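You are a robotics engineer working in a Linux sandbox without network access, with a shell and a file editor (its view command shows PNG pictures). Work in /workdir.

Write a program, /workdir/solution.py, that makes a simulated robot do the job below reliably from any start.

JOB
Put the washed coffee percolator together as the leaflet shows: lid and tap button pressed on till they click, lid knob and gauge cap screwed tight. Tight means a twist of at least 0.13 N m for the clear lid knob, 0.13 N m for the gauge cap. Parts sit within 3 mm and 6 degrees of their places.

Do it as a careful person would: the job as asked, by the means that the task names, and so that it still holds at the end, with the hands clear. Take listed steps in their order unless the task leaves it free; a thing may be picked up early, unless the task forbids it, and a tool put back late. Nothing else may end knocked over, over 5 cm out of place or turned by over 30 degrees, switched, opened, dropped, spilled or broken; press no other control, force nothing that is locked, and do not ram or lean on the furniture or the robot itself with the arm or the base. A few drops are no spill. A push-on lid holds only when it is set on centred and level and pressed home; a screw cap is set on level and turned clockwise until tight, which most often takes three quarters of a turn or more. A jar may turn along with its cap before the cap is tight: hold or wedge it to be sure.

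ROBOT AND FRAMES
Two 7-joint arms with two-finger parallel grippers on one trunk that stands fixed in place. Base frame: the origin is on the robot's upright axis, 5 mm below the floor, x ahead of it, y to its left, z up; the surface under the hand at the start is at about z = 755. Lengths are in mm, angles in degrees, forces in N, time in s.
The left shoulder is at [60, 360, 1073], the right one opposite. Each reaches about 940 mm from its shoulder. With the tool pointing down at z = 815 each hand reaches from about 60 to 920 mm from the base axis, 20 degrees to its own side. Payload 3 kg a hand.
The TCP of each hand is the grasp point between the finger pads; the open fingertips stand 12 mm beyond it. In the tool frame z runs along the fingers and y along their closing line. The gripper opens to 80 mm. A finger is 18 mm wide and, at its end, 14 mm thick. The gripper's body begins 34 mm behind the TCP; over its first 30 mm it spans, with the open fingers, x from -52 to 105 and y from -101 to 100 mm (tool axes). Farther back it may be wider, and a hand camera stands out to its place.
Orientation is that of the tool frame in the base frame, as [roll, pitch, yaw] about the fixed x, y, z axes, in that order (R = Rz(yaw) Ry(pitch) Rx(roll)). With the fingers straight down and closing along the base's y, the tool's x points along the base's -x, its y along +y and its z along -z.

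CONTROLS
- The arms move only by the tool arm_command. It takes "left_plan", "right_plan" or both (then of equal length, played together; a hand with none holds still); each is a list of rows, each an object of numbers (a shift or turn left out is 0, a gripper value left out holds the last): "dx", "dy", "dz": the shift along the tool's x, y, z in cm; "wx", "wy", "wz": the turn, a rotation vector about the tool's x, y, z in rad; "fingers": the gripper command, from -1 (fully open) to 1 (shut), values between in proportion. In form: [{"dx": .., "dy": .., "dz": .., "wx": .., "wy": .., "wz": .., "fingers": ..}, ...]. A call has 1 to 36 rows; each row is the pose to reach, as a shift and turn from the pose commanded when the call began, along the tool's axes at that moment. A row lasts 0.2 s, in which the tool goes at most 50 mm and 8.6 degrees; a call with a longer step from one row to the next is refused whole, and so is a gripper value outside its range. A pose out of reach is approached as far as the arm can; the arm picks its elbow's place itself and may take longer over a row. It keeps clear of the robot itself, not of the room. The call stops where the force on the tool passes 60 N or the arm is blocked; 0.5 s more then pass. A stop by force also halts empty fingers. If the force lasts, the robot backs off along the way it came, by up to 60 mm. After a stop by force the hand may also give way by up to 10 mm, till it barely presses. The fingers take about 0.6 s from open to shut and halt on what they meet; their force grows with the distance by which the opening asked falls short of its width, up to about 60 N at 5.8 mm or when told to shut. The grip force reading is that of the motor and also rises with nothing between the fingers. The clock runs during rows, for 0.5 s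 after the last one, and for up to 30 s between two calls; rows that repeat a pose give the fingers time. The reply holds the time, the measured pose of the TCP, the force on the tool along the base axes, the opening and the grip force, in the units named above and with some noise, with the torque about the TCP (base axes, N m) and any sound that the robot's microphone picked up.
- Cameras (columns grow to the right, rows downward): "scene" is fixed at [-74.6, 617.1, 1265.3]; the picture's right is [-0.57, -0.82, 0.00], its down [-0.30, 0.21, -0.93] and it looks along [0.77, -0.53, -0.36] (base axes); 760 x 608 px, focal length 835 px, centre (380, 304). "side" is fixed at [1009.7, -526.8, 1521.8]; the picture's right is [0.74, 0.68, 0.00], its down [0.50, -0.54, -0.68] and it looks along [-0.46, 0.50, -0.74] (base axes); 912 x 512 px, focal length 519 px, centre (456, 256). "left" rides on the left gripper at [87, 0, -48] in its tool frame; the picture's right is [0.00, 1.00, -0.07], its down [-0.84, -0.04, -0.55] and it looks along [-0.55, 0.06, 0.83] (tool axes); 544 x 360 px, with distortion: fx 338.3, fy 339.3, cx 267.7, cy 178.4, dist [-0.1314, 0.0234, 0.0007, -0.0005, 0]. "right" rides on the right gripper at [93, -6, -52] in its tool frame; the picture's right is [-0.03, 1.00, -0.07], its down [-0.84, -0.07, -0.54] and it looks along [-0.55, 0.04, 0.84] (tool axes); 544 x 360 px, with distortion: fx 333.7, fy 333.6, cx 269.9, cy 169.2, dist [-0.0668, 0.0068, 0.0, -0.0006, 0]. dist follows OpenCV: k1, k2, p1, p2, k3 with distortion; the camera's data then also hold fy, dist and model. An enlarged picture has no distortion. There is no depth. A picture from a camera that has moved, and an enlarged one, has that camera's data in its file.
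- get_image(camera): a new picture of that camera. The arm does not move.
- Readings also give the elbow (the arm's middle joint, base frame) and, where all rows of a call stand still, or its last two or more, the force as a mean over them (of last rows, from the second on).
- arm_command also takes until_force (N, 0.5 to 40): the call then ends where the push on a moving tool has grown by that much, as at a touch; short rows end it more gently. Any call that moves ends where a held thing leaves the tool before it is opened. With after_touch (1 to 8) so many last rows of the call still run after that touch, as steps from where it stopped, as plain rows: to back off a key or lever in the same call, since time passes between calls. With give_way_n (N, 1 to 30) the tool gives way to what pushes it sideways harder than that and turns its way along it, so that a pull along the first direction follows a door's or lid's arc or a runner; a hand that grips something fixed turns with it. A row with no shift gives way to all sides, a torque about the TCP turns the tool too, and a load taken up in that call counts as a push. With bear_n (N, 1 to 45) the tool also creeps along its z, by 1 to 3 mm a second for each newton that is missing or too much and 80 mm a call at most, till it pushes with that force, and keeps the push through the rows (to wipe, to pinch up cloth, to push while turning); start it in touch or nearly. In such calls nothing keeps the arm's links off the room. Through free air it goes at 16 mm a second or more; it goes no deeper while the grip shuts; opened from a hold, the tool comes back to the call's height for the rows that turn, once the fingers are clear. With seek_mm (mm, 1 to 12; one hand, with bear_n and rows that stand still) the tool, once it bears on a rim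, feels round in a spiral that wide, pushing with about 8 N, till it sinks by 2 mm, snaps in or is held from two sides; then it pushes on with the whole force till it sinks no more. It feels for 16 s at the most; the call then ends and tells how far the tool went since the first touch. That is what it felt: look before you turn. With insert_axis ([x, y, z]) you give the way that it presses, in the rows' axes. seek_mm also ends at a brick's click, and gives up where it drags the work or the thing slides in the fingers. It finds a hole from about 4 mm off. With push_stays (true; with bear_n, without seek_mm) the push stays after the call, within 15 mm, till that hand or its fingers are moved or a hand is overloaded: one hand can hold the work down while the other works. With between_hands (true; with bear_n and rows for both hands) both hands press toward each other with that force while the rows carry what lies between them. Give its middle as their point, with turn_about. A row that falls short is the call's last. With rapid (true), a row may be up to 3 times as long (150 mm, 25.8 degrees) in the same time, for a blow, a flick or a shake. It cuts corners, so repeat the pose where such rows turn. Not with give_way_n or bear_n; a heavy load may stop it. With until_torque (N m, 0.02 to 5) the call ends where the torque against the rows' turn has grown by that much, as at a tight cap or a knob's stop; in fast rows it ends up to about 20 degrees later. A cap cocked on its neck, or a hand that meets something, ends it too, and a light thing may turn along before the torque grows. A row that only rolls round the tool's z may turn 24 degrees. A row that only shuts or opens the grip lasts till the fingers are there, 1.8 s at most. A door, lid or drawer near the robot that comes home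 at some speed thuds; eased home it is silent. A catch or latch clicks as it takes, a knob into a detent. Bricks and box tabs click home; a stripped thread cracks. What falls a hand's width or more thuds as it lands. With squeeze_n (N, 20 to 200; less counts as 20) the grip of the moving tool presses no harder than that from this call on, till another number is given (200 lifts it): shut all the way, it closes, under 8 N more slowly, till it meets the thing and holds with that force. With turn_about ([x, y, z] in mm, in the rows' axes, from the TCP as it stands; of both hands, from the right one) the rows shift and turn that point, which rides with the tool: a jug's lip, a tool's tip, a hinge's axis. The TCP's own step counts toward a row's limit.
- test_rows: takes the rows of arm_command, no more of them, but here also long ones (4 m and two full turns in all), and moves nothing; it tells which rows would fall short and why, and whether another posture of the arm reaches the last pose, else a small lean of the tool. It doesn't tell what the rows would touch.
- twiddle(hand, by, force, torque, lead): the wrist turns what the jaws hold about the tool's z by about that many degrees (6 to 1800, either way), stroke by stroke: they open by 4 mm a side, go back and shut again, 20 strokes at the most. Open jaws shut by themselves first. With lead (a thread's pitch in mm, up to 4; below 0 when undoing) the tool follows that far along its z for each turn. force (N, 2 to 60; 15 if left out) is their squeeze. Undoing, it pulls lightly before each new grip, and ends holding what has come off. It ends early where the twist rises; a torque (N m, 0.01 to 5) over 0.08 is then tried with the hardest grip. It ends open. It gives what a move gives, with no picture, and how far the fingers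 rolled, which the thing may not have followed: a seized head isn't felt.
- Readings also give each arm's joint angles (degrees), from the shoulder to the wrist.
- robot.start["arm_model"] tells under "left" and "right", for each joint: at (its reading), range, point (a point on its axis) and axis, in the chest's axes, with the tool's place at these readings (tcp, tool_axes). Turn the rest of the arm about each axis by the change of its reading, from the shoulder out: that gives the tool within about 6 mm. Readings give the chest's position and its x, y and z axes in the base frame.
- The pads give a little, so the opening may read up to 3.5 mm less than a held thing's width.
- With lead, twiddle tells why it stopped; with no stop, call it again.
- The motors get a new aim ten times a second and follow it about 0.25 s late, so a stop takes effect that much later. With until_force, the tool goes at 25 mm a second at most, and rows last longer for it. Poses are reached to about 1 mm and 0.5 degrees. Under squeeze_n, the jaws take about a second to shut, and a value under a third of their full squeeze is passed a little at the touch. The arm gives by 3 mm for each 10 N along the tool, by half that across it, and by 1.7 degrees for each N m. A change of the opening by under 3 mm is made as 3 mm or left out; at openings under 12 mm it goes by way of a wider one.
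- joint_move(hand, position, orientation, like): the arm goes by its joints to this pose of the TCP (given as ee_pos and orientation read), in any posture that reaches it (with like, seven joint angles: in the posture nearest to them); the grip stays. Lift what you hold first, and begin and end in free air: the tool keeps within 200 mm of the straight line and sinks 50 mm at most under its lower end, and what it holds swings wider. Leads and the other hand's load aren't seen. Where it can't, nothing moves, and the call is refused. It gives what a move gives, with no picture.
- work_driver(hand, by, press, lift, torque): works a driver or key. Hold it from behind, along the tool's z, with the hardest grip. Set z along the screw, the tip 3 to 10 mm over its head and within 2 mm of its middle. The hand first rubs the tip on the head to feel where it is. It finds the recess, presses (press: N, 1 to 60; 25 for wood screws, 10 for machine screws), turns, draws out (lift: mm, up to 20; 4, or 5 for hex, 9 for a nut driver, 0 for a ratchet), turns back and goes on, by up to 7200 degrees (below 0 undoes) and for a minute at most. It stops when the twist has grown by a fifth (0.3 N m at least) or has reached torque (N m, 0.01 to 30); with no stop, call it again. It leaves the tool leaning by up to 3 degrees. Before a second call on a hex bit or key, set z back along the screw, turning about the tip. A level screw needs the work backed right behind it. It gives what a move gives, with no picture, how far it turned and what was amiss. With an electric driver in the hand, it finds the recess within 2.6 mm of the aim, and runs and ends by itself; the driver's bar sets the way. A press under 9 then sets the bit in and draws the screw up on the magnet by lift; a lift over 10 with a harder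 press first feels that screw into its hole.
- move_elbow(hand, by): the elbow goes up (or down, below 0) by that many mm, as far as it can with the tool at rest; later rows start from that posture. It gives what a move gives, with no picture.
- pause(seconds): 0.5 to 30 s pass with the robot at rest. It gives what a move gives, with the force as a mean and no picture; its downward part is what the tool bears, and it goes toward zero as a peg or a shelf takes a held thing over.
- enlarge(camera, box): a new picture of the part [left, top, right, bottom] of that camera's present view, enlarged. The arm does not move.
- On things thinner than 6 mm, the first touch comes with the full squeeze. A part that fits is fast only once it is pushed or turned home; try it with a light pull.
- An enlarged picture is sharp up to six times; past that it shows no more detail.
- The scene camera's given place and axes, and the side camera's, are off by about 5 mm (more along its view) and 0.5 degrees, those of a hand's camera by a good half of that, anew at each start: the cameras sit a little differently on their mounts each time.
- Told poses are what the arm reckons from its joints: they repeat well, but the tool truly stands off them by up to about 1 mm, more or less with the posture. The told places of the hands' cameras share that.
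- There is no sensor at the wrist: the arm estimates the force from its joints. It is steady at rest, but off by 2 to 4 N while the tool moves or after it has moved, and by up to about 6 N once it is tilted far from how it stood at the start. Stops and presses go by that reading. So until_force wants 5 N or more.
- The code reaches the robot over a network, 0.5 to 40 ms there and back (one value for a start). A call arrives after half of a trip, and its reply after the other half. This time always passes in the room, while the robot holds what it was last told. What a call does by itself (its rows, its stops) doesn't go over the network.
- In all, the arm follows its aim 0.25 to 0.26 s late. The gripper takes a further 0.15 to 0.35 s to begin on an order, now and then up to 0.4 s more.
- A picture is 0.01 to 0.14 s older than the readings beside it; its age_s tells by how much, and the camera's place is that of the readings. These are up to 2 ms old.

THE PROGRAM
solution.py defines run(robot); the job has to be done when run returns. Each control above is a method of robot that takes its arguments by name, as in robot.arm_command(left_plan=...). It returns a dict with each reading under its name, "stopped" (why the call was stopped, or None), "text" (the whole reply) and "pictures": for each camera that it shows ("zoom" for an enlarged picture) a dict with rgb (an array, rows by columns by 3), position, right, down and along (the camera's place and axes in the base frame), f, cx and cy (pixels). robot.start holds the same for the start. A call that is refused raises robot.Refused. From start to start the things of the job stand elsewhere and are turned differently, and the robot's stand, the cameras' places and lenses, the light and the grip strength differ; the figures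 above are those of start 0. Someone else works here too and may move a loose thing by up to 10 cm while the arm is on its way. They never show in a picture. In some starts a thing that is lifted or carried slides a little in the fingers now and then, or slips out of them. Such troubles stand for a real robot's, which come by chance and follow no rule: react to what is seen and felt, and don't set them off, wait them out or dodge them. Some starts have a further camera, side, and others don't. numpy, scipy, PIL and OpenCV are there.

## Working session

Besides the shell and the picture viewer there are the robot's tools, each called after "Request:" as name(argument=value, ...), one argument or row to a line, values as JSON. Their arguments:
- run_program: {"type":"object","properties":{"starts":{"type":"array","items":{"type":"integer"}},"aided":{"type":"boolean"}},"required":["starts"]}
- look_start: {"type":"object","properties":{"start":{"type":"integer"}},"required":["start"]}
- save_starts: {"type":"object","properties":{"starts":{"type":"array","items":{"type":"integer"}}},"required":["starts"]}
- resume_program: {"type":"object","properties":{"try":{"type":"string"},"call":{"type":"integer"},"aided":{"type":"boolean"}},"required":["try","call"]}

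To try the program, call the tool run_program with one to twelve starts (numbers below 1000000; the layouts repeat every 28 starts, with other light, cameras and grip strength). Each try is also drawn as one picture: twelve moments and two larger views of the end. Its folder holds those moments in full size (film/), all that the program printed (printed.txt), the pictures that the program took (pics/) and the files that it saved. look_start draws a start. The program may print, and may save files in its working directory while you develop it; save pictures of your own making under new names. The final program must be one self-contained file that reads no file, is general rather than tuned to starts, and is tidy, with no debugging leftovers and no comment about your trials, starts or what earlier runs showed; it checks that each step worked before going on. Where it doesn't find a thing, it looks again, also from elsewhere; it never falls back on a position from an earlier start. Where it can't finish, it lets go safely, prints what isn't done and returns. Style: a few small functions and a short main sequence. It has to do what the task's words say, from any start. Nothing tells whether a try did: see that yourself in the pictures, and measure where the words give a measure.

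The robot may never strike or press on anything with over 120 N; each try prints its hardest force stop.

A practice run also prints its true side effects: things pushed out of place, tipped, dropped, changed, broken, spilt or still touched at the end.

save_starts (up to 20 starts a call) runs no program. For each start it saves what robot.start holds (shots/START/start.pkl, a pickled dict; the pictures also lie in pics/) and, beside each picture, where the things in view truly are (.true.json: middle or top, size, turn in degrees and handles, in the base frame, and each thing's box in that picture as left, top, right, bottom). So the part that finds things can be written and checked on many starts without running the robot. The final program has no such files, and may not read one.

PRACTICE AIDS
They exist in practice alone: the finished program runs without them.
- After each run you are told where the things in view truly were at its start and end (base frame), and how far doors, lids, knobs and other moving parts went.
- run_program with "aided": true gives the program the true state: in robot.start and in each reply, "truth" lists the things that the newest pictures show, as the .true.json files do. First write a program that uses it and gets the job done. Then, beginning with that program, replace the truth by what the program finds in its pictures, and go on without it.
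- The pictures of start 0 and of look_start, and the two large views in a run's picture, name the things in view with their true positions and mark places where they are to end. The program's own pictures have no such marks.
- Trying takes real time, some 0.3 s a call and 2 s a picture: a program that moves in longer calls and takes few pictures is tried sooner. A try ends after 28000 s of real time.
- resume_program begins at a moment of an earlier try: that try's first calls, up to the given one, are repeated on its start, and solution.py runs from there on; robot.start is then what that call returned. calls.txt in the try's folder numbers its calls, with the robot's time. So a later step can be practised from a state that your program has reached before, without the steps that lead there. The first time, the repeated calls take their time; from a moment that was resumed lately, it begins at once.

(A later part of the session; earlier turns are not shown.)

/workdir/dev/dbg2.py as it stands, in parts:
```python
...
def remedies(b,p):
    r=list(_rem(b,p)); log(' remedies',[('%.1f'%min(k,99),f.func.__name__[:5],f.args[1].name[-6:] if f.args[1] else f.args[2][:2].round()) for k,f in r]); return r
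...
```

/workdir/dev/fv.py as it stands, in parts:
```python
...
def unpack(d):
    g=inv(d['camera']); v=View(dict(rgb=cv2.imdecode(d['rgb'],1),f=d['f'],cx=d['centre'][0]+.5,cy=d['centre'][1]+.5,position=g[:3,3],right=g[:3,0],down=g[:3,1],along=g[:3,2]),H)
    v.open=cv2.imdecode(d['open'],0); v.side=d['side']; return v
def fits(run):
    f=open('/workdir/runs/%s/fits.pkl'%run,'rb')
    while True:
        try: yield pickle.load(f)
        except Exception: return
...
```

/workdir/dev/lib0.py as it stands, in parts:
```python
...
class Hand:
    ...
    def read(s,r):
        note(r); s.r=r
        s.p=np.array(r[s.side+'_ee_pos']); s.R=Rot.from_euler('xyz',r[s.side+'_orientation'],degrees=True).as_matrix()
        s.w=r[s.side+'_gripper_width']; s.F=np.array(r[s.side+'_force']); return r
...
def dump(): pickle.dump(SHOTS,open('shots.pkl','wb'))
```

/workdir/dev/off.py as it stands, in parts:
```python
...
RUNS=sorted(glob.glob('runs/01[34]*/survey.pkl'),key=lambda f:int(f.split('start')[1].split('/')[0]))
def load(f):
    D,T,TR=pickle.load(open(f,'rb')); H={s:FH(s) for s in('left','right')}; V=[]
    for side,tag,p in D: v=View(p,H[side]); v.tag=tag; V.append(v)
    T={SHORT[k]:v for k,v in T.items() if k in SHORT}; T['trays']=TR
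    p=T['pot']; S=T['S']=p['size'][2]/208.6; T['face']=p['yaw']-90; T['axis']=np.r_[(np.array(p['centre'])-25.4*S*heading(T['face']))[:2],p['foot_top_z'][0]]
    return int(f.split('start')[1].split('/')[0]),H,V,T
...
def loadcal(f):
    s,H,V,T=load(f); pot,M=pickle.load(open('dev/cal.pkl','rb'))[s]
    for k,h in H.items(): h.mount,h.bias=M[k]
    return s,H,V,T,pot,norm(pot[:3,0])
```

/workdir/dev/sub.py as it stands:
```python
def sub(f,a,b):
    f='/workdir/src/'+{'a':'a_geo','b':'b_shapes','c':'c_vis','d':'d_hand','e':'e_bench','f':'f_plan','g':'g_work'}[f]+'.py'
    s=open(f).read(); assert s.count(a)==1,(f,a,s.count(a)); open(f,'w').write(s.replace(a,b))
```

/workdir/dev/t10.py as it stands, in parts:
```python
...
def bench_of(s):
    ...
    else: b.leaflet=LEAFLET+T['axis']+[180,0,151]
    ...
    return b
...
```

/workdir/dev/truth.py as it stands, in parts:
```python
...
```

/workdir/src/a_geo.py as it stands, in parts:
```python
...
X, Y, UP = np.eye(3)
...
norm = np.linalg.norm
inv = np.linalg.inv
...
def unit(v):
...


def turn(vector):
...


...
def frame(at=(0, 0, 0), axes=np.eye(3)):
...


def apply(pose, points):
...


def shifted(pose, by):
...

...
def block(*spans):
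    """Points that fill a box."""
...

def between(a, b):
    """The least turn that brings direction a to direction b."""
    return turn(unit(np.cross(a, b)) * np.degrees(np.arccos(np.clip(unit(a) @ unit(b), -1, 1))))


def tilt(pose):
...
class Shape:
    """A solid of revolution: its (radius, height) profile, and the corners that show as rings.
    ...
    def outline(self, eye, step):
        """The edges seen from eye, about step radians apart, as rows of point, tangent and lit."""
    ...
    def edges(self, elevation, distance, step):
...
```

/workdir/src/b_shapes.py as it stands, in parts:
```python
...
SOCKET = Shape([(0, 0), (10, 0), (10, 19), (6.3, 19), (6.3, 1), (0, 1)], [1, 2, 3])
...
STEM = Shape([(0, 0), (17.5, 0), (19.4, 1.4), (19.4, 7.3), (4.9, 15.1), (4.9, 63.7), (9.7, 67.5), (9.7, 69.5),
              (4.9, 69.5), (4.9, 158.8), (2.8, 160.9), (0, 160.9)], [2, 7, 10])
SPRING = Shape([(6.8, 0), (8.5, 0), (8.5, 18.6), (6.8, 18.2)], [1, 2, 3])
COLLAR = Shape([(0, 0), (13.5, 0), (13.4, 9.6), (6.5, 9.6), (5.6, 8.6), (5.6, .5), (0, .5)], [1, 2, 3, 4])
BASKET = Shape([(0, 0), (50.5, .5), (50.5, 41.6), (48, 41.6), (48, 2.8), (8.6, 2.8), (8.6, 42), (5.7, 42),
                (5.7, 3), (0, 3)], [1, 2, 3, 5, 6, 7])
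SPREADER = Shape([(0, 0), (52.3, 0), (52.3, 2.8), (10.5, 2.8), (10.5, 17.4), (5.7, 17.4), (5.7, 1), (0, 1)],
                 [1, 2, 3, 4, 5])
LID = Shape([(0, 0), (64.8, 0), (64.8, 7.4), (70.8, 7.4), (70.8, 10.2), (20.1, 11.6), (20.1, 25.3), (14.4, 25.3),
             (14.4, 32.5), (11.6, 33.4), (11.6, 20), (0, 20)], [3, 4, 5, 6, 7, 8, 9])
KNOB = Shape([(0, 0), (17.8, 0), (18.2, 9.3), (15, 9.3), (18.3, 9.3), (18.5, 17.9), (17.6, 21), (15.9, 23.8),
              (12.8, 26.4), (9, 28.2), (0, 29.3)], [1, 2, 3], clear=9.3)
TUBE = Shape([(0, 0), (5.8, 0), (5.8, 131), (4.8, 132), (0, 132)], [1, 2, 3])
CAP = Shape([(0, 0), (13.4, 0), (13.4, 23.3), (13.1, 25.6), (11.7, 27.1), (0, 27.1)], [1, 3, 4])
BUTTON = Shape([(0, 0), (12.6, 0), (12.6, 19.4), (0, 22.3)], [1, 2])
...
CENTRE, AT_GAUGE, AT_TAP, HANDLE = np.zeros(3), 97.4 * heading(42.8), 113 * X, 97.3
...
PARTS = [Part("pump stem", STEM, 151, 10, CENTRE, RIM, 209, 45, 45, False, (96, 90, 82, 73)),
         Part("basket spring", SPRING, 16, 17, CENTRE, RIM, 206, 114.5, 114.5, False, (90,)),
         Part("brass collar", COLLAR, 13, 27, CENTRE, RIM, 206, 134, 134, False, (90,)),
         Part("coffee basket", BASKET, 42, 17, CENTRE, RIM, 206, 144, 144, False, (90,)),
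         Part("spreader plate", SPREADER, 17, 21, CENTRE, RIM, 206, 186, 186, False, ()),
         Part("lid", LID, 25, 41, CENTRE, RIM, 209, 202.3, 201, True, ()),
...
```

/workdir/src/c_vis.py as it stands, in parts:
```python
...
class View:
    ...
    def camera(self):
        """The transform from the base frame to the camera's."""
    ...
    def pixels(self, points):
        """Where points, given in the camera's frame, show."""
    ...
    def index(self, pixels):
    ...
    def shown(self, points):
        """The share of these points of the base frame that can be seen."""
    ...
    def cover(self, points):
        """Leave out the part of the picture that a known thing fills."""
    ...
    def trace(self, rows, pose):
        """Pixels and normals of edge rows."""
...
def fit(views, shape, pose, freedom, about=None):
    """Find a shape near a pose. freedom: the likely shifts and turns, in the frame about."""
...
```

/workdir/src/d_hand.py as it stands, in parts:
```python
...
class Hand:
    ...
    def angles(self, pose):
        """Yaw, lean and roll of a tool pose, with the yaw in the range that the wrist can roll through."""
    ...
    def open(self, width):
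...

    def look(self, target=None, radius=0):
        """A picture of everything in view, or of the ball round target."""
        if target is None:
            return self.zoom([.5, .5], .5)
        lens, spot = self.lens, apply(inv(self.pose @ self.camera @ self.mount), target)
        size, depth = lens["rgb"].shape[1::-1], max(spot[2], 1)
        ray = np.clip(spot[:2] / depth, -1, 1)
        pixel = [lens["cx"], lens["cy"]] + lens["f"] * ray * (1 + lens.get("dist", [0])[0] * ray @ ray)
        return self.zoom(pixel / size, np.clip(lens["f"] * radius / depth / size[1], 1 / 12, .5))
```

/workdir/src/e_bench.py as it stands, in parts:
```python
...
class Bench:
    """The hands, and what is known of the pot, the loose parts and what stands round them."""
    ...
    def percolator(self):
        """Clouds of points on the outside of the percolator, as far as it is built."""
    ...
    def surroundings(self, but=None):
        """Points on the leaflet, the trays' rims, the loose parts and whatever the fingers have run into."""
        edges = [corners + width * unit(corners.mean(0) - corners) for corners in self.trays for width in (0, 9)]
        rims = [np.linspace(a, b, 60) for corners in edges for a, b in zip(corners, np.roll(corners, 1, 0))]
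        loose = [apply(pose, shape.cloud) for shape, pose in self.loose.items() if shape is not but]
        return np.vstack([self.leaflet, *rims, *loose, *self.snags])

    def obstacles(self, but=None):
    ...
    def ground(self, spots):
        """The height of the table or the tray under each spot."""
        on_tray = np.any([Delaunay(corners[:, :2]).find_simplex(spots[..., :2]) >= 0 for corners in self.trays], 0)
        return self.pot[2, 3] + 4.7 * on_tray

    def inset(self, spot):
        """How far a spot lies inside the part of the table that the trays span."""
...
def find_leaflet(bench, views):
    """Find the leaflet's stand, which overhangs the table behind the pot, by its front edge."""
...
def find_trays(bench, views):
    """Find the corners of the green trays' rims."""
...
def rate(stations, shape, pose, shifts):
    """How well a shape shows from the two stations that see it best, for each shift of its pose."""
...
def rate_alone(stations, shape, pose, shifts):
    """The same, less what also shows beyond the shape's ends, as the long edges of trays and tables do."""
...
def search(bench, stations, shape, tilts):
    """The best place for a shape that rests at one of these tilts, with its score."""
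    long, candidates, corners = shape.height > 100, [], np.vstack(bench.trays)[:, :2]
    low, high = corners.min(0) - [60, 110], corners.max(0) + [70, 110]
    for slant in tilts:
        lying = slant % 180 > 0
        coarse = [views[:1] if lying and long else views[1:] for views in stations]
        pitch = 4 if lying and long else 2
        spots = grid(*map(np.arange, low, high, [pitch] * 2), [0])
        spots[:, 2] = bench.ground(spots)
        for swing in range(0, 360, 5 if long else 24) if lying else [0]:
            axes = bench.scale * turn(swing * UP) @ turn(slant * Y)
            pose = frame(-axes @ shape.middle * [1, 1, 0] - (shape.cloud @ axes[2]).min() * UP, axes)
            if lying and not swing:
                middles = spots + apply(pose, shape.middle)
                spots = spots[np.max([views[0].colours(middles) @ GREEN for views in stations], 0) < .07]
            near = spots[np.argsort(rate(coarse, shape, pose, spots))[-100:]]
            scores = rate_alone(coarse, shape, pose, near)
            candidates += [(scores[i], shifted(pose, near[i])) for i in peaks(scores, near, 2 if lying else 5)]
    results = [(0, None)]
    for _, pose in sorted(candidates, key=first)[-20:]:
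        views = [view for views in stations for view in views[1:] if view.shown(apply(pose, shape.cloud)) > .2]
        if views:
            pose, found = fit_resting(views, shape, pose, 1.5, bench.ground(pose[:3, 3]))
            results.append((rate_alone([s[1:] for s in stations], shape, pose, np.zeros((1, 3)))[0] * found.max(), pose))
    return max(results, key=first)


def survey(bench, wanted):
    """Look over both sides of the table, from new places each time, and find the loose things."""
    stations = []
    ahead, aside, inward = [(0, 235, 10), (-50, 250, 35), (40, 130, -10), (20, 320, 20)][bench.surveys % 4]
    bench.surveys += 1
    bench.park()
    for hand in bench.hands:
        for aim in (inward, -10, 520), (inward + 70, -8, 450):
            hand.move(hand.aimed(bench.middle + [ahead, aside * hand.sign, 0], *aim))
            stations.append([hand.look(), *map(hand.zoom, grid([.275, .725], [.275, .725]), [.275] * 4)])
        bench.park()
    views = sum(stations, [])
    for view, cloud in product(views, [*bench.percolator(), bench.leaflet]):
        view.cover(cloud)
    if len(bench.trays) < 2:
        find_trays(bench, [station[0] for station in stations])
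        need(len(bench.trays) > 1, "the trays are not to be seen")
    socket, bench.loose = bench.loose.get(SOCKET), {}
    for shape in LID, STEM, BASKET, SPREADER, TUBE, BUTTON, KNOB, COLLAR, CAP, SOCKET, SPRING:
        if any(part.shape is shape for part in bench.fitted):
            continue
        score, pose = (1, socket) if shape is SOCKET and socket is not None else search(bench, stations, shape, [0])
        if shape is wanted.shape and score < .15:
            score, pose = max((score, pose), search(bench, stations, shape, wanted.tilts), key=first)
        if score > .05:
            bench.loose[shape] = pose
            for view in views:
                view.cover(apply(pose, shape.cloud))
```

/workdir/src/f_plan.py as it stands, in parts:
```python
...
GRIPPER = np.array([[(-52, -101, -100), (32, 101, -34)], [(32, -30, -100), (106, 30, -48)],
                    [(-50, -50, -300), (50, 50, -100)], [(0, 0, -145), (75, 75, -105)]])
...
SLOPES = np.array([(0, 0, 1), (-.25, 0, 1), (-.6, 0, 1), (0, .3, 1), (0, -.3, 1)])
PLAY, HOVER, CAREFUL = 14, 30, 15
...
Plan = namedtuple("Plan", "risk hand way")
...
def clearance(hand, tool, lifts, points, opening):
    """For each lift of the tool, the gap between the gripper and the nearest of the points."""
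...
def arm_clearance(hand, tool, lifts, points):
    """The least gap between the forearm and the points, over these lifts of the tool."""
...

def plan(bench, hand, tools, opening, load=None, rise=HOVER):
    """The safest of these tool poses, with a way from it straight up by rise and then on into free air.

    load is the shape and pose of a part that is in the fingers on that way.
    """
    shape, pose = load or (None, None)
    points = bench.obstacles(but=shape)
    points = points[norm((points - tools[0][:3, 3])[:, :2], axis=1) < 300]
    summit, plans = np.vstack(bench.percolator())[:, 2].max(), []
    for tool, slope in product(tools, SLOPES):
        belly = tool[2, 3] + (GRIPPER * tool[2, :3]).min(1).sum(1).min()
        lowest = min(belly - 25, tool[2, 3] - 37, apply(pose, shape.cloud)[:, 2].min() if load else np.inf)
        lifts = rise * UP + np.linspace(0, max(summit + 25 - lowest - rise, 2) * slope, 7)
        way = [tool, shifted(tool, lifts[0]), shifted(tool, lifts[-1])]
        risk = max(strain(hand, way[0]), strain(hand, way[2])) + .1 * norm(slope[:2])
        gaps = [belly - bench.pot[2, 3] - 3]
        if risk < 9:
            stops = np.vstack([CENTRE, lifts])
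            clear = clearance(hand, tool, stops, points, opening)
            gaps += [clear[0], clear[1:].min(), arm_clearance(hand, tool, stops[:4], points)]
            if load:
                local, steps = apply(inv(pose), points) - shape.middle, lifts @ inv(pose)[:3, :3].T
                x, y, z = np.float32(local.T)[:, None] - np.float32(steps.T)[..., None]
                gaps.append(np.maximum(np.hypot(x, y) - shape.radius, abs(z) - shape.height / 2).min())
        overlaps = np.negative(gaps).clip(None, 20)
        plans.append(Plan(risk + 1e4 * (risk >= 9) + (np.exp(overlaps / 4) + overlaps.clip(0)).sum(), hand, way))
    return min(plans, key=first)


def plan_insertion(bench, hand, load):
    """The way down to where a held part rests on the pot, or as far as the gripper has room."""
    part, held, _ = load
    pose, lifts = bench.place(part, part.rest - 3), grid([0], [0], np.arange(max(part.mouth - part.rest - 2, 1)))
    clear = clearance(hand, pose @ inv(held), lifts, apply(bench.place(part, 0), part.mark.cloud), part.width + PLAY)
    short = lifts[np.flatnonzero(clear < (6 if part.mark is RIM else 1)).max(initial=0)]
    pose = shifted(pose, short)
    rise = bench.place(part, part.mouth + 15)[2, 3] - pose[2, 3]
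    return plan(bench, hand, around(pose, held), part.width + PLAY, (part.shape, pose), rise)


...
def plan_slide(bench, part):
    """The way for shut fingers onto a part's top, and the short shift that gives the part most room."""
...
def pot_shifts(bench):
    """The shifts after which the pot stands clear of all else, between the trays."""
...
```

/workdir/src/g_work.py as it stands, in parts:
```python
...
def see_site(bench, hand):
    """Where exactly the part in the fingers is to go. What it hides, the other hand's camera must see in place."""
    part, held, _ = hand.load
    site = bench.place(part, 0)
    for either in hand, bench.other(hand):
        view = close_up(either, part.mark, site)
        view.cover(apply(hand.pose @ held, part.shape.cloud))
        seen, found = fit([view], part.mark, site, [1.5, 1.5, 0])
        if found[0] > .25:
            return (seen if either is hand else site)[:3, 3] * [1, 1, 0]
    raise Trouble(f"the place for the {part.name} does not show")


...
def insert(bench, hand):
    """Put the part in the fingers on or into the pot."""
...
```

```bash
cd /workdir && cat > dev/t12.py <<'E'
# spring search: true score against the best false ones
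exec(open('dev/off.py').read())
NM={LID:'lid',STEM:'stem',BASKET:'basket',SPREADER:'spreader',TUBE:'tube',BUTTON:'button',KNOB:'knob',COLLAR:'collar',CAP:'cap',SPRING:'spring'}
OLD=Shape([(0, 0), (8.5, 0), (8.5, 18.6), (0, 18.6)], [1, 2])
def setup(f):
    s,H,V,T,pot,S=loadcal(f)
    b=Bench.__new__(Bench); b.hands=list(H.values()); b.pot=pot; b.trays=[]; b.fitted=[]; b.loose={}; b.middle=pot[:3,3]; b.snags=[]
    find_leaflet(b,[v for v in V if v.tag in('first','cal','watch')])
    W=[v for v in V if v.tag in('wide','quad')]; st=[W[i:i+5] for i in range(0,20,5)]
    for view, cloud in product(W, [*b.percolator(), b.leaflet]): view.cover(cloud)
    find_trays(b,[x[0] for x in st])
    P={k:frame([*T[n]['centre'][:2],T[n]['centre'][2]-S*k.height/2],S*np.eye(3)) for k,n in NM.items() if n in T and T[n]['tilt']<30}
    return s,b,st,W,P
if __name__=='__main__':
  ims=[]
  for f in RUNS[int(sys.argv[1])::2]:
    s,b,st,W,P=setup(f)
    if STEM not in P: continue
    for k,p in P.items():
        if k is not SPRING:
            for v in W: v.cover(apply(p,k.cloud))
    p=search(b,st,SOCKET,[0])[1]
    for v in W: v.cover(apply(p,SOCKET.cloud))
    o=[]
    for sh in SPRING,OLD:
        r=search(b,st,sh,[0]); o.append('%.2f e%.0f'%(r[0],norm((r[1]-P[SPRING])[:3,3])))
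    row=[]
    for v in W:
        if v.tag=='quad' and v.shown(apply(P[SPRING],SPRING.cloud))>.5:
            c=v.pixels(apply(v.camera@P[SPRING],SPRING.middle)); row.append(cv2.resize(cv2.getRectSubPix(v.rgb,(60,60),tuple(map(float,c))),None,fx=2.5,fy=2.5,interpolation=cv2.INTER_CUBIC))
    ims.append(np.vstack((row+[row[0]*0]*3)[:2]))
    for v in W: v.cover(apply(P[SPRING],SPRING.cloud))
    for sh in SPRING,OLD:
        for t in 0,90:
            r=search(b,st,sh,[t]); o.append('f%d %.2f'%(t,r[0]))
    print(s,o,flush=True)
  cv2.imwrite('/tmp/sp%s.png'%sys.argv[1],np.hstack(ims)[...,::-1])
E
python3 - <<'E'
import sys; sys.path.insert(0,'dev')
from sub import sub
sub('e','beyond = 145 * pose[:3, 2]','beyond = min(shape.height + 12, 145) * pose[:3, 2]')
E
OMP_NUM_THREADS=1 python3 dev/t12.py 0 > /tmp/t9_0.txt 2>&1 &  OMP_NUM_THREADS=1 python3 dev/t12.py 1 > /tmp/t9_1.txt 2>&1; wait; cat /tmp/t9_?.txt | sort -n; python3 -c "
import cv2,numpy as np
cv2.imwrite('/tmp/m.png',np.hstack([cv2.imread('/tmp/sp%d.png'%i) for i in (0,1)]))"
```

```text
 46 2 ledge -1 | lid 0.36  1 | stem 0.32  1 | bask 0.34  1 | spre 0.34  1 | tube 0.34  1 | butt 0.49  2 | knob 0.22  2 | coll 0.52  1 | cap 0.29  1 | tube 0.41 29 | spri 0.29  2 | -3..-0 | -4..6 49s
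8 ['0.12 e1', '0.20 e1', 'f0 0.08', 'f90 0.15', 'f0 0.07', 'f90 0.15']
12 ['0.07 e8', '0.10 e8', 'f0 0.05', 'f90 0.13', 'f0 0.04', 'f90 0.12']
13 ['0.37 e3', '0.39 e3', 'f0 0.07', 'f90 0.18', 'f0 0.08', 'f90 0.18']
20 ['0.11 e1', '0.14 e0', 'f0 0.06', 'f90 0.13', 'f0 0.07', 'f90 0.11']
24 ['0.25 e1', '0.31 e1', 'f0 0.05', 'f90 0.11', 'f0 0.09', 'f90 0.12']
25 ['0.33 e1', '0.31 e1', 'f0 0.05', 'f90 0.11', 'f0 0.08', 'f90 0.12']
29 ['0.21 e1', '0.21 e1', 'f0 0.05', 'f90 0.13', 'f0 0.07', 'f90 0.11']
31 ['0.23 e2', '0.23 e2', 'f0 0.04', 'f90 0.14', 'f0 0.04', 'f90 0.15']
32 ['0.20 e1', '0.26 e1', 'f0 0.07', 'f90 0.12', 'f0 0.11', 'f90 0.13']
37 ['0.09 e2', '0.12 e1', 'f0 0.04', 'f90 0.15', 'f0 0.07', 'f90 0.16']
45 ['0.23 e1', '0.27 e1', 'f0 0.06', 'f90 0.17', 'f0 0.08', 'f90 0.12']
46 ['0.29 e2', '0.32 e2', 'f0 0.04', 'f90 0.18', 'f0 0.06', 'f90 0.21']
54 ['0.18 e1', '0.18 e1', 'f0 0.09', 'f90 0.15', 'f0 0.12', 'f90 0.15']
```

View /tmp/m.png

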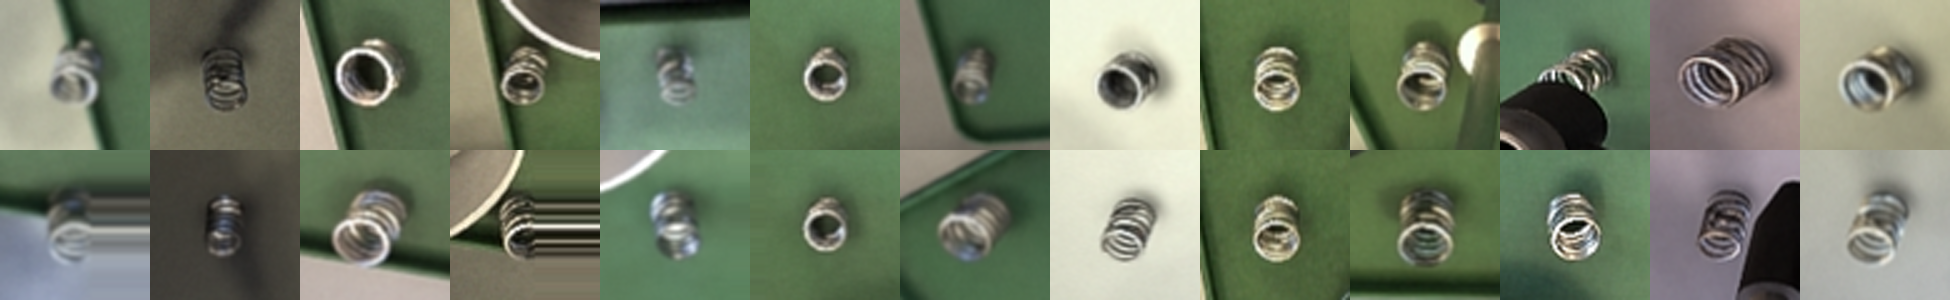

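```bash
cd /workdir && cat > dev/t13.py <<'E'
exec(open('dev/t12.py').read().split("if __name__")[0])
out=[]
_fr=fit_resting
def fit_resting(*a):
    r=_fr(*a); C.append(r); return r
for f in RUNS[int(sys.argv[1])::2]:
    s,b,st,W,P=setup(f)
    if STEM not in P: continue
    for k,p in P.items():
        if k is not SPRING:
            for v in W: v.cover(apply(p,k.cloud))
    p=search(b,st,SOCKET,[0])[1]
    for v in W: v.cover(apply(p,SOCKET.cloud))
    C=[]
    for t in 0,90: search(b,st,OLD,[t])
    rows=[]
    for pose,found in C:
        sc=rate_alone([x[1:] for x in st],OLD,pose,np.zeros((1,3)))[0]; crops=[]
        for x in st:
            v=max(x[1:],key=lambda v:v.shown(apply(pose,OLD.cloud)))
            if v.shown(apply(pose,OLD.cloud))>.3:
                q=v.camera@pose; c=v.pixels(apply(q,OLD.middle)); r=v.outline(OLD,q,2); px,n=v.trace(r,q)
                off,stg=v.edges(px,n,r[:,6],3); tot=(stg*np.exp(-.5*(off/.9)**2)).sum(1)
                crops.append((cv2.getRectSubPix(v.rgb,(61,61),tuple(map(float,c))),v.f/q[2,3],v.noise,tot,n,v.open[v.index(px)]))
        rows.append((norm(apply(pose,OLD.middle)-apply(P[SPRING],OLD.middle)),tilt(pose),sc,found,crops,b.inset(pose[:3,3])))
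    out.append((s,rows))
pickle.dump(out,open('/tmp/sp%s.pkl'%sys.argv[1],'wb'))
E
OMP_NUM_THREADS=1 python3 dev/t13.py 0 & OMP_NUM_THREADS=1 python3 dev/t13.py 1; wait; python3 - <<'E'
import pickle,cv2,numpy as np
D=sorted(sum([pickle.load(open('/tmp/sp%d.pkl'%i,'rb')) for i in (0,1)],[]),key=lambda r:r[0]); cols=[]
for s,rows in D:
    F=sorted([r for r in rows if r[0]>25 and r[4]],key=lambda r:-r[2]*r[3].max()); c=[]
    for r in F[0],F[2]:
        for k in 0,-1:
            im=cv2.resize(r[4][k][0],(120,120),interpolation=cv2.INTER_CUBIC); cv2.putText(im,'%d %.2f %d %.0f'%(s,r[2]*r[3].max(),len(r[4]),r[5]),(2,10),0,.36,(255,255,0)); c.append(im)
    cols.append(np.vstack(c))
cv2.imwrite('/tmp/m.png',np.hstack(cols)[...,::-1])
E
```

```text
Traceback (most recent call last):
  File "/workdir/dev/t13.py", line 12, in <module>
    p=search(b,st,SOCKET,[0])[1]
      ~~~~~~^^^^^^^^^^^^^^^^^
  File "<string>", line 194, in search
  File "/workdir/dev/t13.py", line 5, in fit_resting
    r=_fr(*a); C.append(r); return r
               ^
NameError: name 'C' is not defined
Traceback (most recent call last):
  File "/workdir/dev/t13.py", line 12, in <module>
    p=search(b,st,SOCKET,[0])[1]
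      ~~~~~~^^^^^^^^^^^^^^^^^
  File "<string>", line 194, in search
  File "/workdir/dev/t13.py", line 5, in fit_resting
    r=_fr(*a); C.append(r); return r
               ^
NameError: name 'C' is not defined
Traceback (most recent call last):
  File "<stdin>", line 2, in <module>
FileNotFoundError: [Errno 2] No such file or directory: '/tmp/sp0.pkl'
```

View /tmp/m.png

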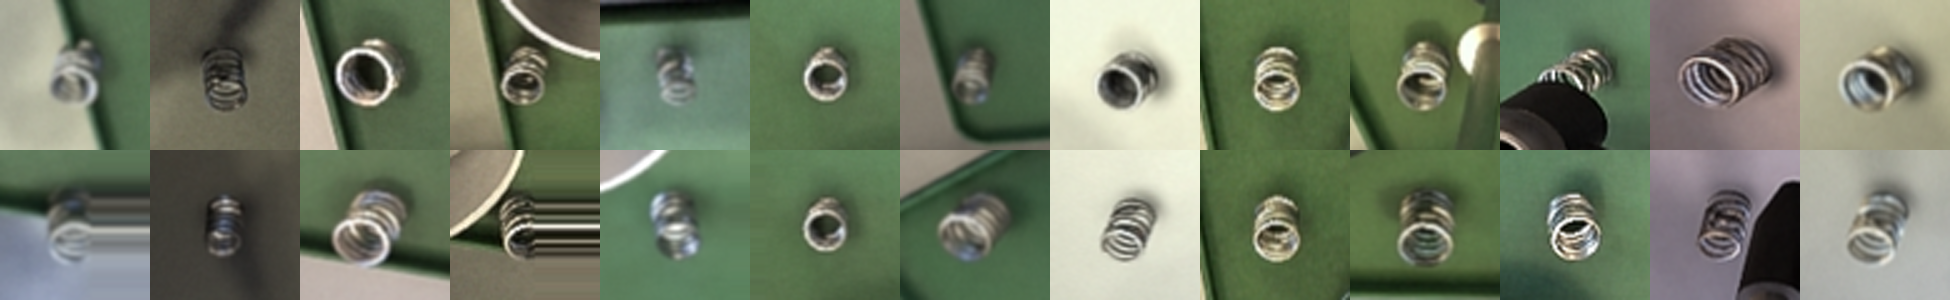

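```bash
cd /workdir && sed -i 's/^out=\[\]/out=[]; C=[]/' dev/t13.py; OMP_NUM_THREADS=1 python3 dev/t13.py 0 & OMP_NUM_THREADS=1 python3 dev/t13.py 1; wait; python3 - <<'E'
import pickle,cv2,numpy as np
D=sorted(sum([pickle.load(open('/tmp/sp%d.pkl'%i,'rb')) for i in (0,1)],[]),key=lambda r:r[0]); cols=[]
for s,rows in D:
    F=sorted([r for r in rows if r[0]>25 and r[4]],key=lambda r:-r[2]*r[3].max()); c=[]
    for r in F[0],F[2]:
        for k in 0,-1:
            im=cv2.resize(r[4][k][0],(120,120),interpolation=cv2.INTER_CUBIC); cv2.putText(im,'%d %.2f %d %.0f'%(s,r[2]*r[3].max(),len(r[4]),r[5]),(2,10),0,.36,(255,255,0)); c.append(im)
    cols.append(np.vstack(c))
cv2.imwrite('/tmp/m.png',np.hstack(cols)[...,::-1])
E
```

```text
(no output)
```

View /tmp/m.png

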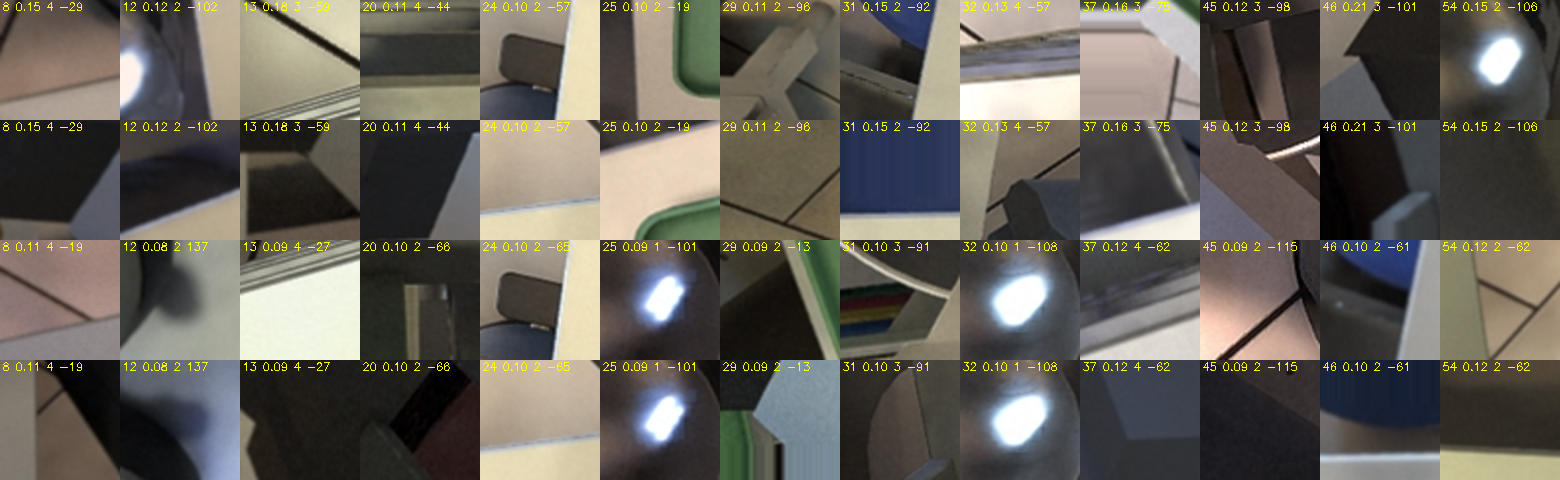

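```bash
cd /workdir && python3 - <<'E'
import sys; sys.path.insert(0,'dev')
from sub import sub
sub('a','''def between(a, b):''','''def widened(corners, by):
    return corners + by * unit(corners - corners.mean(0))


def within(corners, spots):
    """Which spots lie inside the corners, seen from above."""
    return Delaunay(corners[:, :2]).find_simplex(spots[..., :2]) >= 0


def between(a, b):''')
sub('e','edges = [corners + width * unit(corners.mean(0) - corners) for corners in self.trays for width in (0, 9)]','edges = [widened(corners, by) for corners in self.trays for by in (0, -9)]')
sub('e','''        on_tray = np.any([Delaunay(corners[:, :2]).find_simplex(spots[..., :2]) >= 0 for corners in self.trays], 0)
        return self.pot[2, 3] + 4.7 * on_tray
''','''        return self.pot[2, 3] + 4.7 * np.any([within(widened(corners, 9), spots) for corners in self.trays], 0)

    def likely(self, spots):
        """How likely a part is at each spot: less so round the trays than on and between them."""
        return np.where(within(np.vstack(self.trays), spots), 1, .4)
''')
sub('e','''            near = spots[np.argsort(rate(coarse, shape, pose, spots))[-100:]]
            scores = rate_alone(coarse, shape, pose, near)
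''','''            near = spots[np.argsort(rate(coarse, shape, pose, spots) * bench.likely(spots))[-100:]]
            scores = rate_alone(coarse, shape, pose, near) * bench.likely(near)
''')
sub('e','''            results.append((rate_alone([s[1:] for s in stations], shape, pose, np.zeros((1, 3)))[0] * found.max(), pose))''',
'''            score = rate_alone([views[1:] for views in stations], shape, pose, CENTRE[None])[0]
            results.append((score * found.max() * bench.likely(apply(pose, shape.middle)), pose))''')
sub('e','''[.275] * 4)])
''','''[.275] * 4)])
            hand.mask_fingers(*stations[-1])
''')
sub('d','''    def look(self, target''','''    def mask_fingers(self, *views):
        finger = block((-10, 10), (0, 20), (-34, 12)) + self.width / 2 * Y
        for view, side in product(views, (-1, 1)):
            view.cover(apply(self.pose, finger * [1, side, 1]))

    def look(self, target''')
sub('g','''        view.cover(apply(hand.pose @ held, part.shape.cloud))
''','''        view.cover(apply(hand.pose @ held, part.shape.cloud))
        hand.mask_fingers(view)
''')
sub('e','if shape is wanted.shape and score < .15:','if shape is wanted.shape and score < .2:')
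sub('e','        if score > .05:','        if score > .045:')
E
OMP_NUM_THREADS=1 python3 dev/t12.py 0 > /tmp/t9_0.txt 2>&1 & OMP_NUM_THREADS=1 python3 dev/t10.py 0 0 0 1 2 3 6 7 8 12 14 15 16 17 18 19 20 24 25 26 27; wait; cat /tmp/t9_0.txt
```

```text
 0 tap 70|l0 0.0/0.0 +0|l0 0.3/0.2 +50|l0 0.4/0.2 +33|l0 0.0/0.1 +0|l0 0.1/0.0 +0|r0 0.3/0.0 +0|r0 0.4/0.3 +0|r0 0.0/0.9 +1|r0 0.1/0.3 +0|r23 0.2/1.3 +0 45s
 1 tap 121|l0 0.0/0.0 +0|l23 4.9/0.4 +68 ->5.4 carry [-56. -33.]|l12 0.1/0.3 +41|l12 0.1/0.3 +5|l0 0.1/0.0 +0|l12 0.4/0.1 +0|l0 0.2/0.3 +0|r0 0.0/0.9 +1|r0 0.0/0.3 +0|r23 0.3/1.4 +0 108s
 2 tap 64|l12 0.1/0.2 +0|l0 0.6/0.2 +55|l12 0.1/0.3 +44|l0 0.0/0.2 +0|l12 0.1/0.1 +0|r23 0.3/0.5 +0|l12 0.5/0.4 +0|r12 0.1/0.9 +2|r0 0.0/0.3 +0|r23 1.1/1.1 +0 39s
 6 tap 79|l12 1.1/0.3 +57|l0 0.2/0.3 +32|l0 0.0/0.1 +0|l0 0.0/0.0 +0|r23 0.4/0.5 +0|r23 0.4/0.7 +0|r0 0.0/1.0 +1|r0 0.0/0.3 +0|r23 0.4/1.3 +0 23s
 7 tap 67|r0 0.0/0.0 +-0|r12 0.6/0.3 +61|r0 5.1/0.2 +36 ->1.6 slide collar|r0 0.0/0.1 +0|r12 0.9/0.1 +0|l0 0.0/0.0 +0|l0 0.2/0.3 +0|l12 0.1/1.0 +2|l0 0.1/0.4 +0|r23 1.4/1.2 +0 72s
 8 tap 86|r12 0.2/0.1 +0|r12 0.7/0.3 +60|r12 0.9/0.3 +41|r12 0.2/0.3 +5|r35 10.8/0.7 +7 ->3.8 carry [-67.  67.]|l12 0.1/0.2 +0|r0 1.0/0.3 +0|r0 0.3/0.8 +1|r0 0.4/0.3 +0|l23 0.8/1.5 +0 67s
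12 tap -39|l12 0.5/0.2 +-0|l23 1.8/0.4 +62|l0 0.7/0.3 +37|l0 0.0/0.2 +0|l35 7.6/0.7 +6 ->4.1 carry [ -0. -35.]|r29 0.8/0.5 +0|r0 0.1/0.5 +0|r12 0.1/0.9 +2|r0 0.0/0.2 +0|r23 0.9/1.1 +0 44s
14 tap 96|l0 0.0/0.0 +0|l29 12.6/0.6 +74 ->6.6 carry [ 56. -33.]|l12 0.3/0.3 +43|l0 0.0/0.1 +0|l0 0.0/0.0 +0|r0 0.0/0.1 +0|r0 0.1/0.4 +0|r12 0.1/0.9 +2|r12 0.3/0.4 +0|r23 0.5/1.1 +0 81s
15 tap 62|l23 1.0/0.4 +69|l12 3.2/0.3 +42|l0 0.1/0.1 +0|l0 0.0/0.0 +0|l0 0.2/0.0 +0|r0 0.0/0.6 +0|r12 0.1/1.0 +2|r0 0.1/0.4 +0|r23 0.5/1.6 +0 51s
16 tap 49|l0 1.7/0.2 +47|l0 0.2/0.3 +36|l0 0.0/0.1 +0|l0 0.0/0.0 +0|r0 0.0/0.2 +0|r0 0.0/0.5 +0|r12 0.1/0.9 +2|r12 0.1/0.4 +0|r23 0.3/1.2 +0 38s
Still running in the background as job /tmp/bash_jobs.1000/90cb2e5a8b0a (pid 6058).
```

```bash
cd /workdir && kill -- -$(cat /tmp/bash_jobs.1000/90cb2e5a8b0a/pid); tail -n +11 /tmp/bash_jobs.1000/90cb2e5a8b0a/stdout; cat /tmp/t9_0.txt; python3 - <<'E'
s=open('src/f_plan.py').read(); i=s.index('def plan(bench'); j=s.index('def plan_insertion')
open('src/f_plan.py','w').write(s[:i]+'''def danger(*gaps):
    """The risk of passing things by these gaps."""
    overlaps = np.negative(gaps).clip(None, 20)
    return (np.exp(overlaps / 4) + overlaps.clip(0)).sum()


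def plan(bench, hand, tools, opening, load=None, rise=HOVER):
    """The safest of these tool poses, with a way from it straight up by rise and then on into free air.

    load is the shape and pose of a part that is in the fingers on that way.
    """
    shape, pose = load or (None, None)
    points = bench.obstacles(but=shape)
    points = points[norm((points - tools[0][:3, 3])[:, :2], axis=1) < 300]
    summit, best = np.vstack(bench.percolator())[:, 2].max(), Plan(np.inf, hand, [])
    for least, tool in sorted(((strain(hand, tool), tool) for tool in tools), key=first):
        if least >= best.risk:
            break
        belly = tool[2, 3] + (GRIPPER * tool[2, :3]).min(1).sum(1).min()
        lowest = min(belly - 25, tool[2, 3] - 37, apply(pose, shape.cloud)[:, 2].min() if load else np.inf)
        below = danger(belly - bench.pot[2, 3] - 3, *clearance(hand, tool, CENTRE[None], points, opening))
        for slope in SLOPES:
            if least + below + .1 * norm(slope[:2]) >= best.risk:
                continue
            lifts = rise * UP + np.linspace(0, max(summit + 25 - lowest - rise, 2) * slope, 7)
            way = [tool, shifted(tool, lifts[0]), shifted(tool, lifts[-1])]
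            gaps = [clearance(hand, tool, lifts, points, opening).min(),
                    arm_clearance(hand, tool, np.vstack([CENTRE, lifts[:3]]), points)]
            if load:
                x, y, z = (apply(inv(pose), points - lifts[:, None]) - shape.middle).T
                gaps.append(np.maximum(np.hypot(x, y) - shape.radius, abs(z) - shape.height / 2).min())
            risk = max(least, strain(hand, way[2])) + below + danger(*gaps) + .1 * norm(slope[:2])
            best = min(best, Plan(risk, hand, way), key=first)
    return best


'''+s[j:])
E
OMP_NUM_THREADS=1 python3 dev/t10.py 0 0 0 17 18 19 20 & OMP_NUM_THREADS=1 python3 dev/t10.py 0 0 24 25 26 27; wait
```

```text
12 ['0.11 e2', '0.10 e2', 'f0 0.03', 'f90 0.14', 'f0 0.05', 'f90 0.08']
20 ['0.11 e0', '0.14 e0', 'f0 0.03', 'f90 0.08', 'f0 0.04', 'f90 0.07']
25 ['0.33 e1', '0.31 e1', 'f0 0.03', 'f90 0.08', 'f0 0.07', 'f90 0.06']
31 ['0.23 e2', '0.23 e2', 'f0 0.04', 'f90 0.06', 'f0 0.04', 'f90 0.05']
37 ['0.09 e2', '0.12 e2', 'f0 0.03', 'f90 0.10', 'f0 0.05', 'f90 0.06']
46 ['0.29 e2', '0.32 e2', 'f0 0.04', 'f90 0.08', 'f0 0.04', 'f90 0.06']
 0 tap 70|l0 0.0/0.0 +0|l0 0.3/0.2 +50|l0 0.4/0.2 +33|l0 0.0/0.1 +0|l0 0.1/0.0 +0|r0 0.3/0.0 +0|r0 0.4/0.3 +0|r0 0.0/0.9 +1|r0 0.1/0.3 +0|r23 0.2/1.3 +0 9s
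17 tap 48|r0 0.1/0.0 +0|r23 0.9/0.5 +70|r23 0.6/0.4 +51|r0 0.0/0.1 +0|r0 0.1/0.0 +0|l12 0.2/0.1 +0|l0 0.3/0.3 +0|l0 0.0/1.1 +0|l0 0.7/0.9 +0|r29 1.5/1.9 +0 17s
24 tap -27|l0 0.0/0.2 +0|l0 0.2/0.3 +53|l29 19.5/0.6 +54 ->2.9 move_ basket|l0 0.0/0.2 +0|l12 0.4/0.1 +0|r0 0.0/0.0 +0|r0 0.8/0.3 +0|r12 0.1/0.9 +2|r0 0.0/0.2 +0|r23 0.8/1.2 +0 35s
18 tap 30|l23 0.2/0.6 +4|r0 0.3/0.2 +51|l12 0.2/0.5 +40|l12 0.1/0.5 +5|l29 0.9/0.8 +0|r0 0.0/0.0 +0|r0 0.0/0.3 +0|r0 0.0/0.9 +1|r0 0.0/0.3 +0|r23 1.1/1.2 +0 10s
25 tap 81|l0 0.0/0.0 +0|l0 0.9/0.2 +51|l23 14.1/0.4 +47 ->13.0 carry [-33. -56.]|l0 0.0/0.1 +0|l0 0.0/0.0 +0|r0 0.0/0.0 +0|r0 0.0/0.3 +0|r0 0.0/0.9 +1|r0 0.0/0.3 +0|r23 0.5/1.2 +0 28s
26 tap 54|r0 0.0/0.1 +0|r23 1.2/0.4 +71|r0 0.4/0.2 +38|r0 0.0/0.2 +0|r0 0.0/0.0 +0|l0 0.0/0.0 +0|l0 0.3/0.3 +0|l12 0.1/0.9 +2|l0 0.1/0.3 +0|l12 1.2/3.5 +0 none 15s
20 tap 40|l12 0.1/0.5 +0|r29 99.0/0.6 +77 ->178.9 carry [-67.  67.]|l0 0.0/0.6 +38|r0 0.2/0.2 +0|l0 0.0/0.3 +0|r0 0.0/0.0 +0|r0 0.1/0.3 +0|r12 0.1/0.9 +2|r12 0.2/0.3 +0|r23 0.7/1.1 +0 46s
27 tap 59|l23 0.2/0.4 +4|l12 0.2/0.3 +60|l0 1.0/1.5 +35|l12 0.1/0.3 +5|l29 0.9/0.6 +1|r12 0.2/0.1 +0|r0 0.2/0.6 +0|r0 0.0/0.8 +1|r0 0.0/0.3 +0|r23 0.7/1.2 +0 12s
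```

```bash
cd /workdir && cat > /tmp/a.py <<'E'
exec(open('dev/fv.py').read().split("if __name__")[0])
import re
OLD=Shape([(0, 0), (8.5, 0), (8.5, 18.6), (0, 18.6)], [1, 2])
for run in '024_start0 024_start6 024_start12 024_start24 024_start25 019_start0 019_start2 019_start24'.split():
    L=open(f'runs/{run}/log.txt').read(); last=0
    for n,who,sn,vs,pose,fr,ab,p,f in fits(run):
        if sn=='SPRING' and who in('take_hold','see_load') and n!=last and n<200:
            last=n; t=np.array(eval(re.search(r'#%d t\d+ +fit %s SPRING.*?true (\[.*?\])'%(n,who),L).group(1))); V=[unpack(d) for d in vs]
            S=norm(pose[:3,0]); start=frame(t-S*SPRING.middle,S*np.eye(3))
            if norm(start[:3,3]-pose[:3,3])>30: continue
            o=[]
            for sh in SPRING,OLD:
                if who=='take_hold': q,g=fit_resting(V,sh,shifted(start,[1.5,-1,0]),3,start[2,3]+.7); o+=[apply(q,sh.middle)-t,g]
                else:
                    R=[fit(V,sh,start,[.4,.2,.3,.2,.3],about=ab)]+[fit(V,sh,ab@frame(axes=turn(a*Y))@inv(ab)@start,[2.5,.3,3,.5,1.5],about=ab) for a in (0,-5,5,-10,10)]
                    q,g=max(R[1:],key=lambda r:r[1][0]); o+=['%.1f %.2f /%.1f %.2f'%(norm(apply(R[0][0],sh.middle)-t),R[0][1][0],norm(apply(q,sh.middle)-t),g[0])]
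            print(run[2:3],run[9:],n,who[:4],*o)
E
OMP_NUM_THREADS=1 python3 /tmp/a.py & cat > /tmp/b.py <<'E'
exec(open('dev/t10.py').read().split("if __name__")[0])
np.set_printoptions(precision=1,suppress=True)
b=bench_of(25); [b.loose.pop(k) for k in (STEM,SPRING)]; p,s=plan_slide(b,PARTS[2]); print(p.risk,p.hand.angles(p.way[0]),s,b.trays,b.loose[COLLAR][:3,3])
print([(round(k,1),f.func.__name__) for k,f in remedies(b,PARTS[2])])
b=bench_of(20); b.loose.pop(STEM); print(np.array(pot_shifts(b))[:,:2].round().tolist(), b.leaflet[:,0].min())
E
OMP_NUM_THREADS=1 python3 /tmp/b.py; wait
```

```text
4 0 96 take [ 2.18 -0.99 -3.1 ] [0.6  0.54] [ 2.16 -0.92 -3.04] [0.6  0.61]
4 0 104 see_ 0.3 0.55 /2.1 0.57 0.3 0.47 /2.2 0.54
4 0 109 see_ 0.5 0.45 /1.2 0.54 0.4 0.45 /1.9 0.52
4 0 116 see_ 0.3 0.49 /2.1 0.55 0.3 0.52 /1.1 0.56
4 0 123 see_ 0.4 0.38 /3.4 0.55 0.5 0.43 /1.7 0.48
4 0 130 see_ 0.3 0.49 /3.2 0.57 0.3 0.52 /3.6 0.61
4 6 116 take [-0.09 -0.06 -0.32] [0.57 0.52] [ 0.08  0.02 -0.59] [0.57 0.54]
4 6 157 take [ 1.38  0.46 -2.91] [0.63 0.64] [ 1.43  0.48 -2.91] [0.63 0.71]
4 12 128 take [-0.88  1.28 -0.02] [0.54 0.45] [-0.84  1.35  0.18] [0.48 0.47]
4 12 169 take [-2.38  0.7  -3.13] [0.53 0.39] [-0.86  1.28  0.23] [0.51 0.44]
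4 12 176 see_ 0.2 0.20 /3.7 0.35 0.2 0.19 /4.3 0.33
4 12 181 see_ 0.3 0.22 /3.6 0.46 0.1 0.18 /3.2 0.49
4 24 110 take [-0.15  0.17  0.2 ] [0.61 0.54] [-0.07  0.13  0.32] [0.59 0.53]
4 24 118 see_ 0.4 0.50 /0.9 0.59 0.4 0.50 /0.9 0.59
4 24 123 see_ 0.2 0.44 /2.8 0.45 0.2 0.44 /1.1 0.46
4 25 93 take [-1.07 -0.38  0.09] [0.61 0.59] [-1.   -0.49 -0.1 ] [0.62 0.61]
4 25 101 see_ 0.3 0.50 /1.2 0.53 0.2 0.48 /0.9 0.56
4 25 106 see_ 0.5 0.45 /1.6 0.59 0.6 0.45 /4.0 0.55
9 0 92 take [ 0.14 -0.9  -0.27] [0.54 0.53] [ 1.84 -0.92 -2.12] [0.58 0.63]
9 0 103 see_ 0.3 0.48 /1.5 0.55 0.3 0.49 /1.1 0.56
9 2 94 take [-0.8  -0.03 -0.01] [0.61 0.58] [-1.24 -1.69 -1.9 ] [0.68 0.65]
9 2 134 take [-0.51 -0.31 -0.01] [0.6  0.54] [-0.41 -0.34 -0.25] [0.59 0.57]
9 2 143 see_ 0.8 0.47 /3.2 0.54 0.8 0.45 /6.1 0.58
9 24 107 take [-0.39 -0.24  0.53] [0.58 0.54] [-0.41 -0.35  0.44] [0.58 0.52]
9 24 118 see_ 0.7 0.57 /2.5 0.58 0.8 0.55 /1.4 0.59
14.936614183032246 [-0. 23.  0.] [-24.1   6.5   0. ] [array([[811.9, 138.2, 760. ],
       [483.9, 143.9, 760. ],
       [488.1, 383.8, 760. ],
       [816.1, 378.1, 760. ]]), array([[ 865.2, -408.7,  760. ],
       [ 532.4, -397.1,  760. ],
       [ 540.8, -159.3,  760. ],
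       [ 873.6, -170.9,  760. ]])] [797.  170.  750.3]
[(np.float64(18.5), 'slide'), (np.float64(16.1), 'move_aside'), (np.float64(16.6), 'move_aside'), (np.float64(13.0), 'carry_pot'), (np.float64(30.2), 'carry_pot'), (np.float64(13.0), 'carry_pot'), (np.float64(13.1), 'carry_pot'), (np.float64(16.7), 'carry_pot')]
[[18.0, 30.0], [9.0, 34.0], [0.0, 35.0], [-9.0, 34.0], [-17.0, 30.0], [-25.0, 25.0], [-30.0, 17.0], [-34.0, 9.0], [-35.0, 0.0], [-34.0, -9.0], [-30.0, -18.0], [-25.0, -25.0], [-18.0, -30.0], [-9.0, -34.0], [-0.0, -35.0], [9.0, -34.0], [18.0, -30.0], [33.0, 56.0], [17.0, 63.0], [0.0, 65.0], [-17.0, 63.0], [-32.0, 56.0], [-46.0, 46.0], [-56.0, 32.0], [-63.0, 17.0], [-65.0, 0.0], [-63.0, -17.0], [-67.0, 67.0]] 741.0477242646136
```

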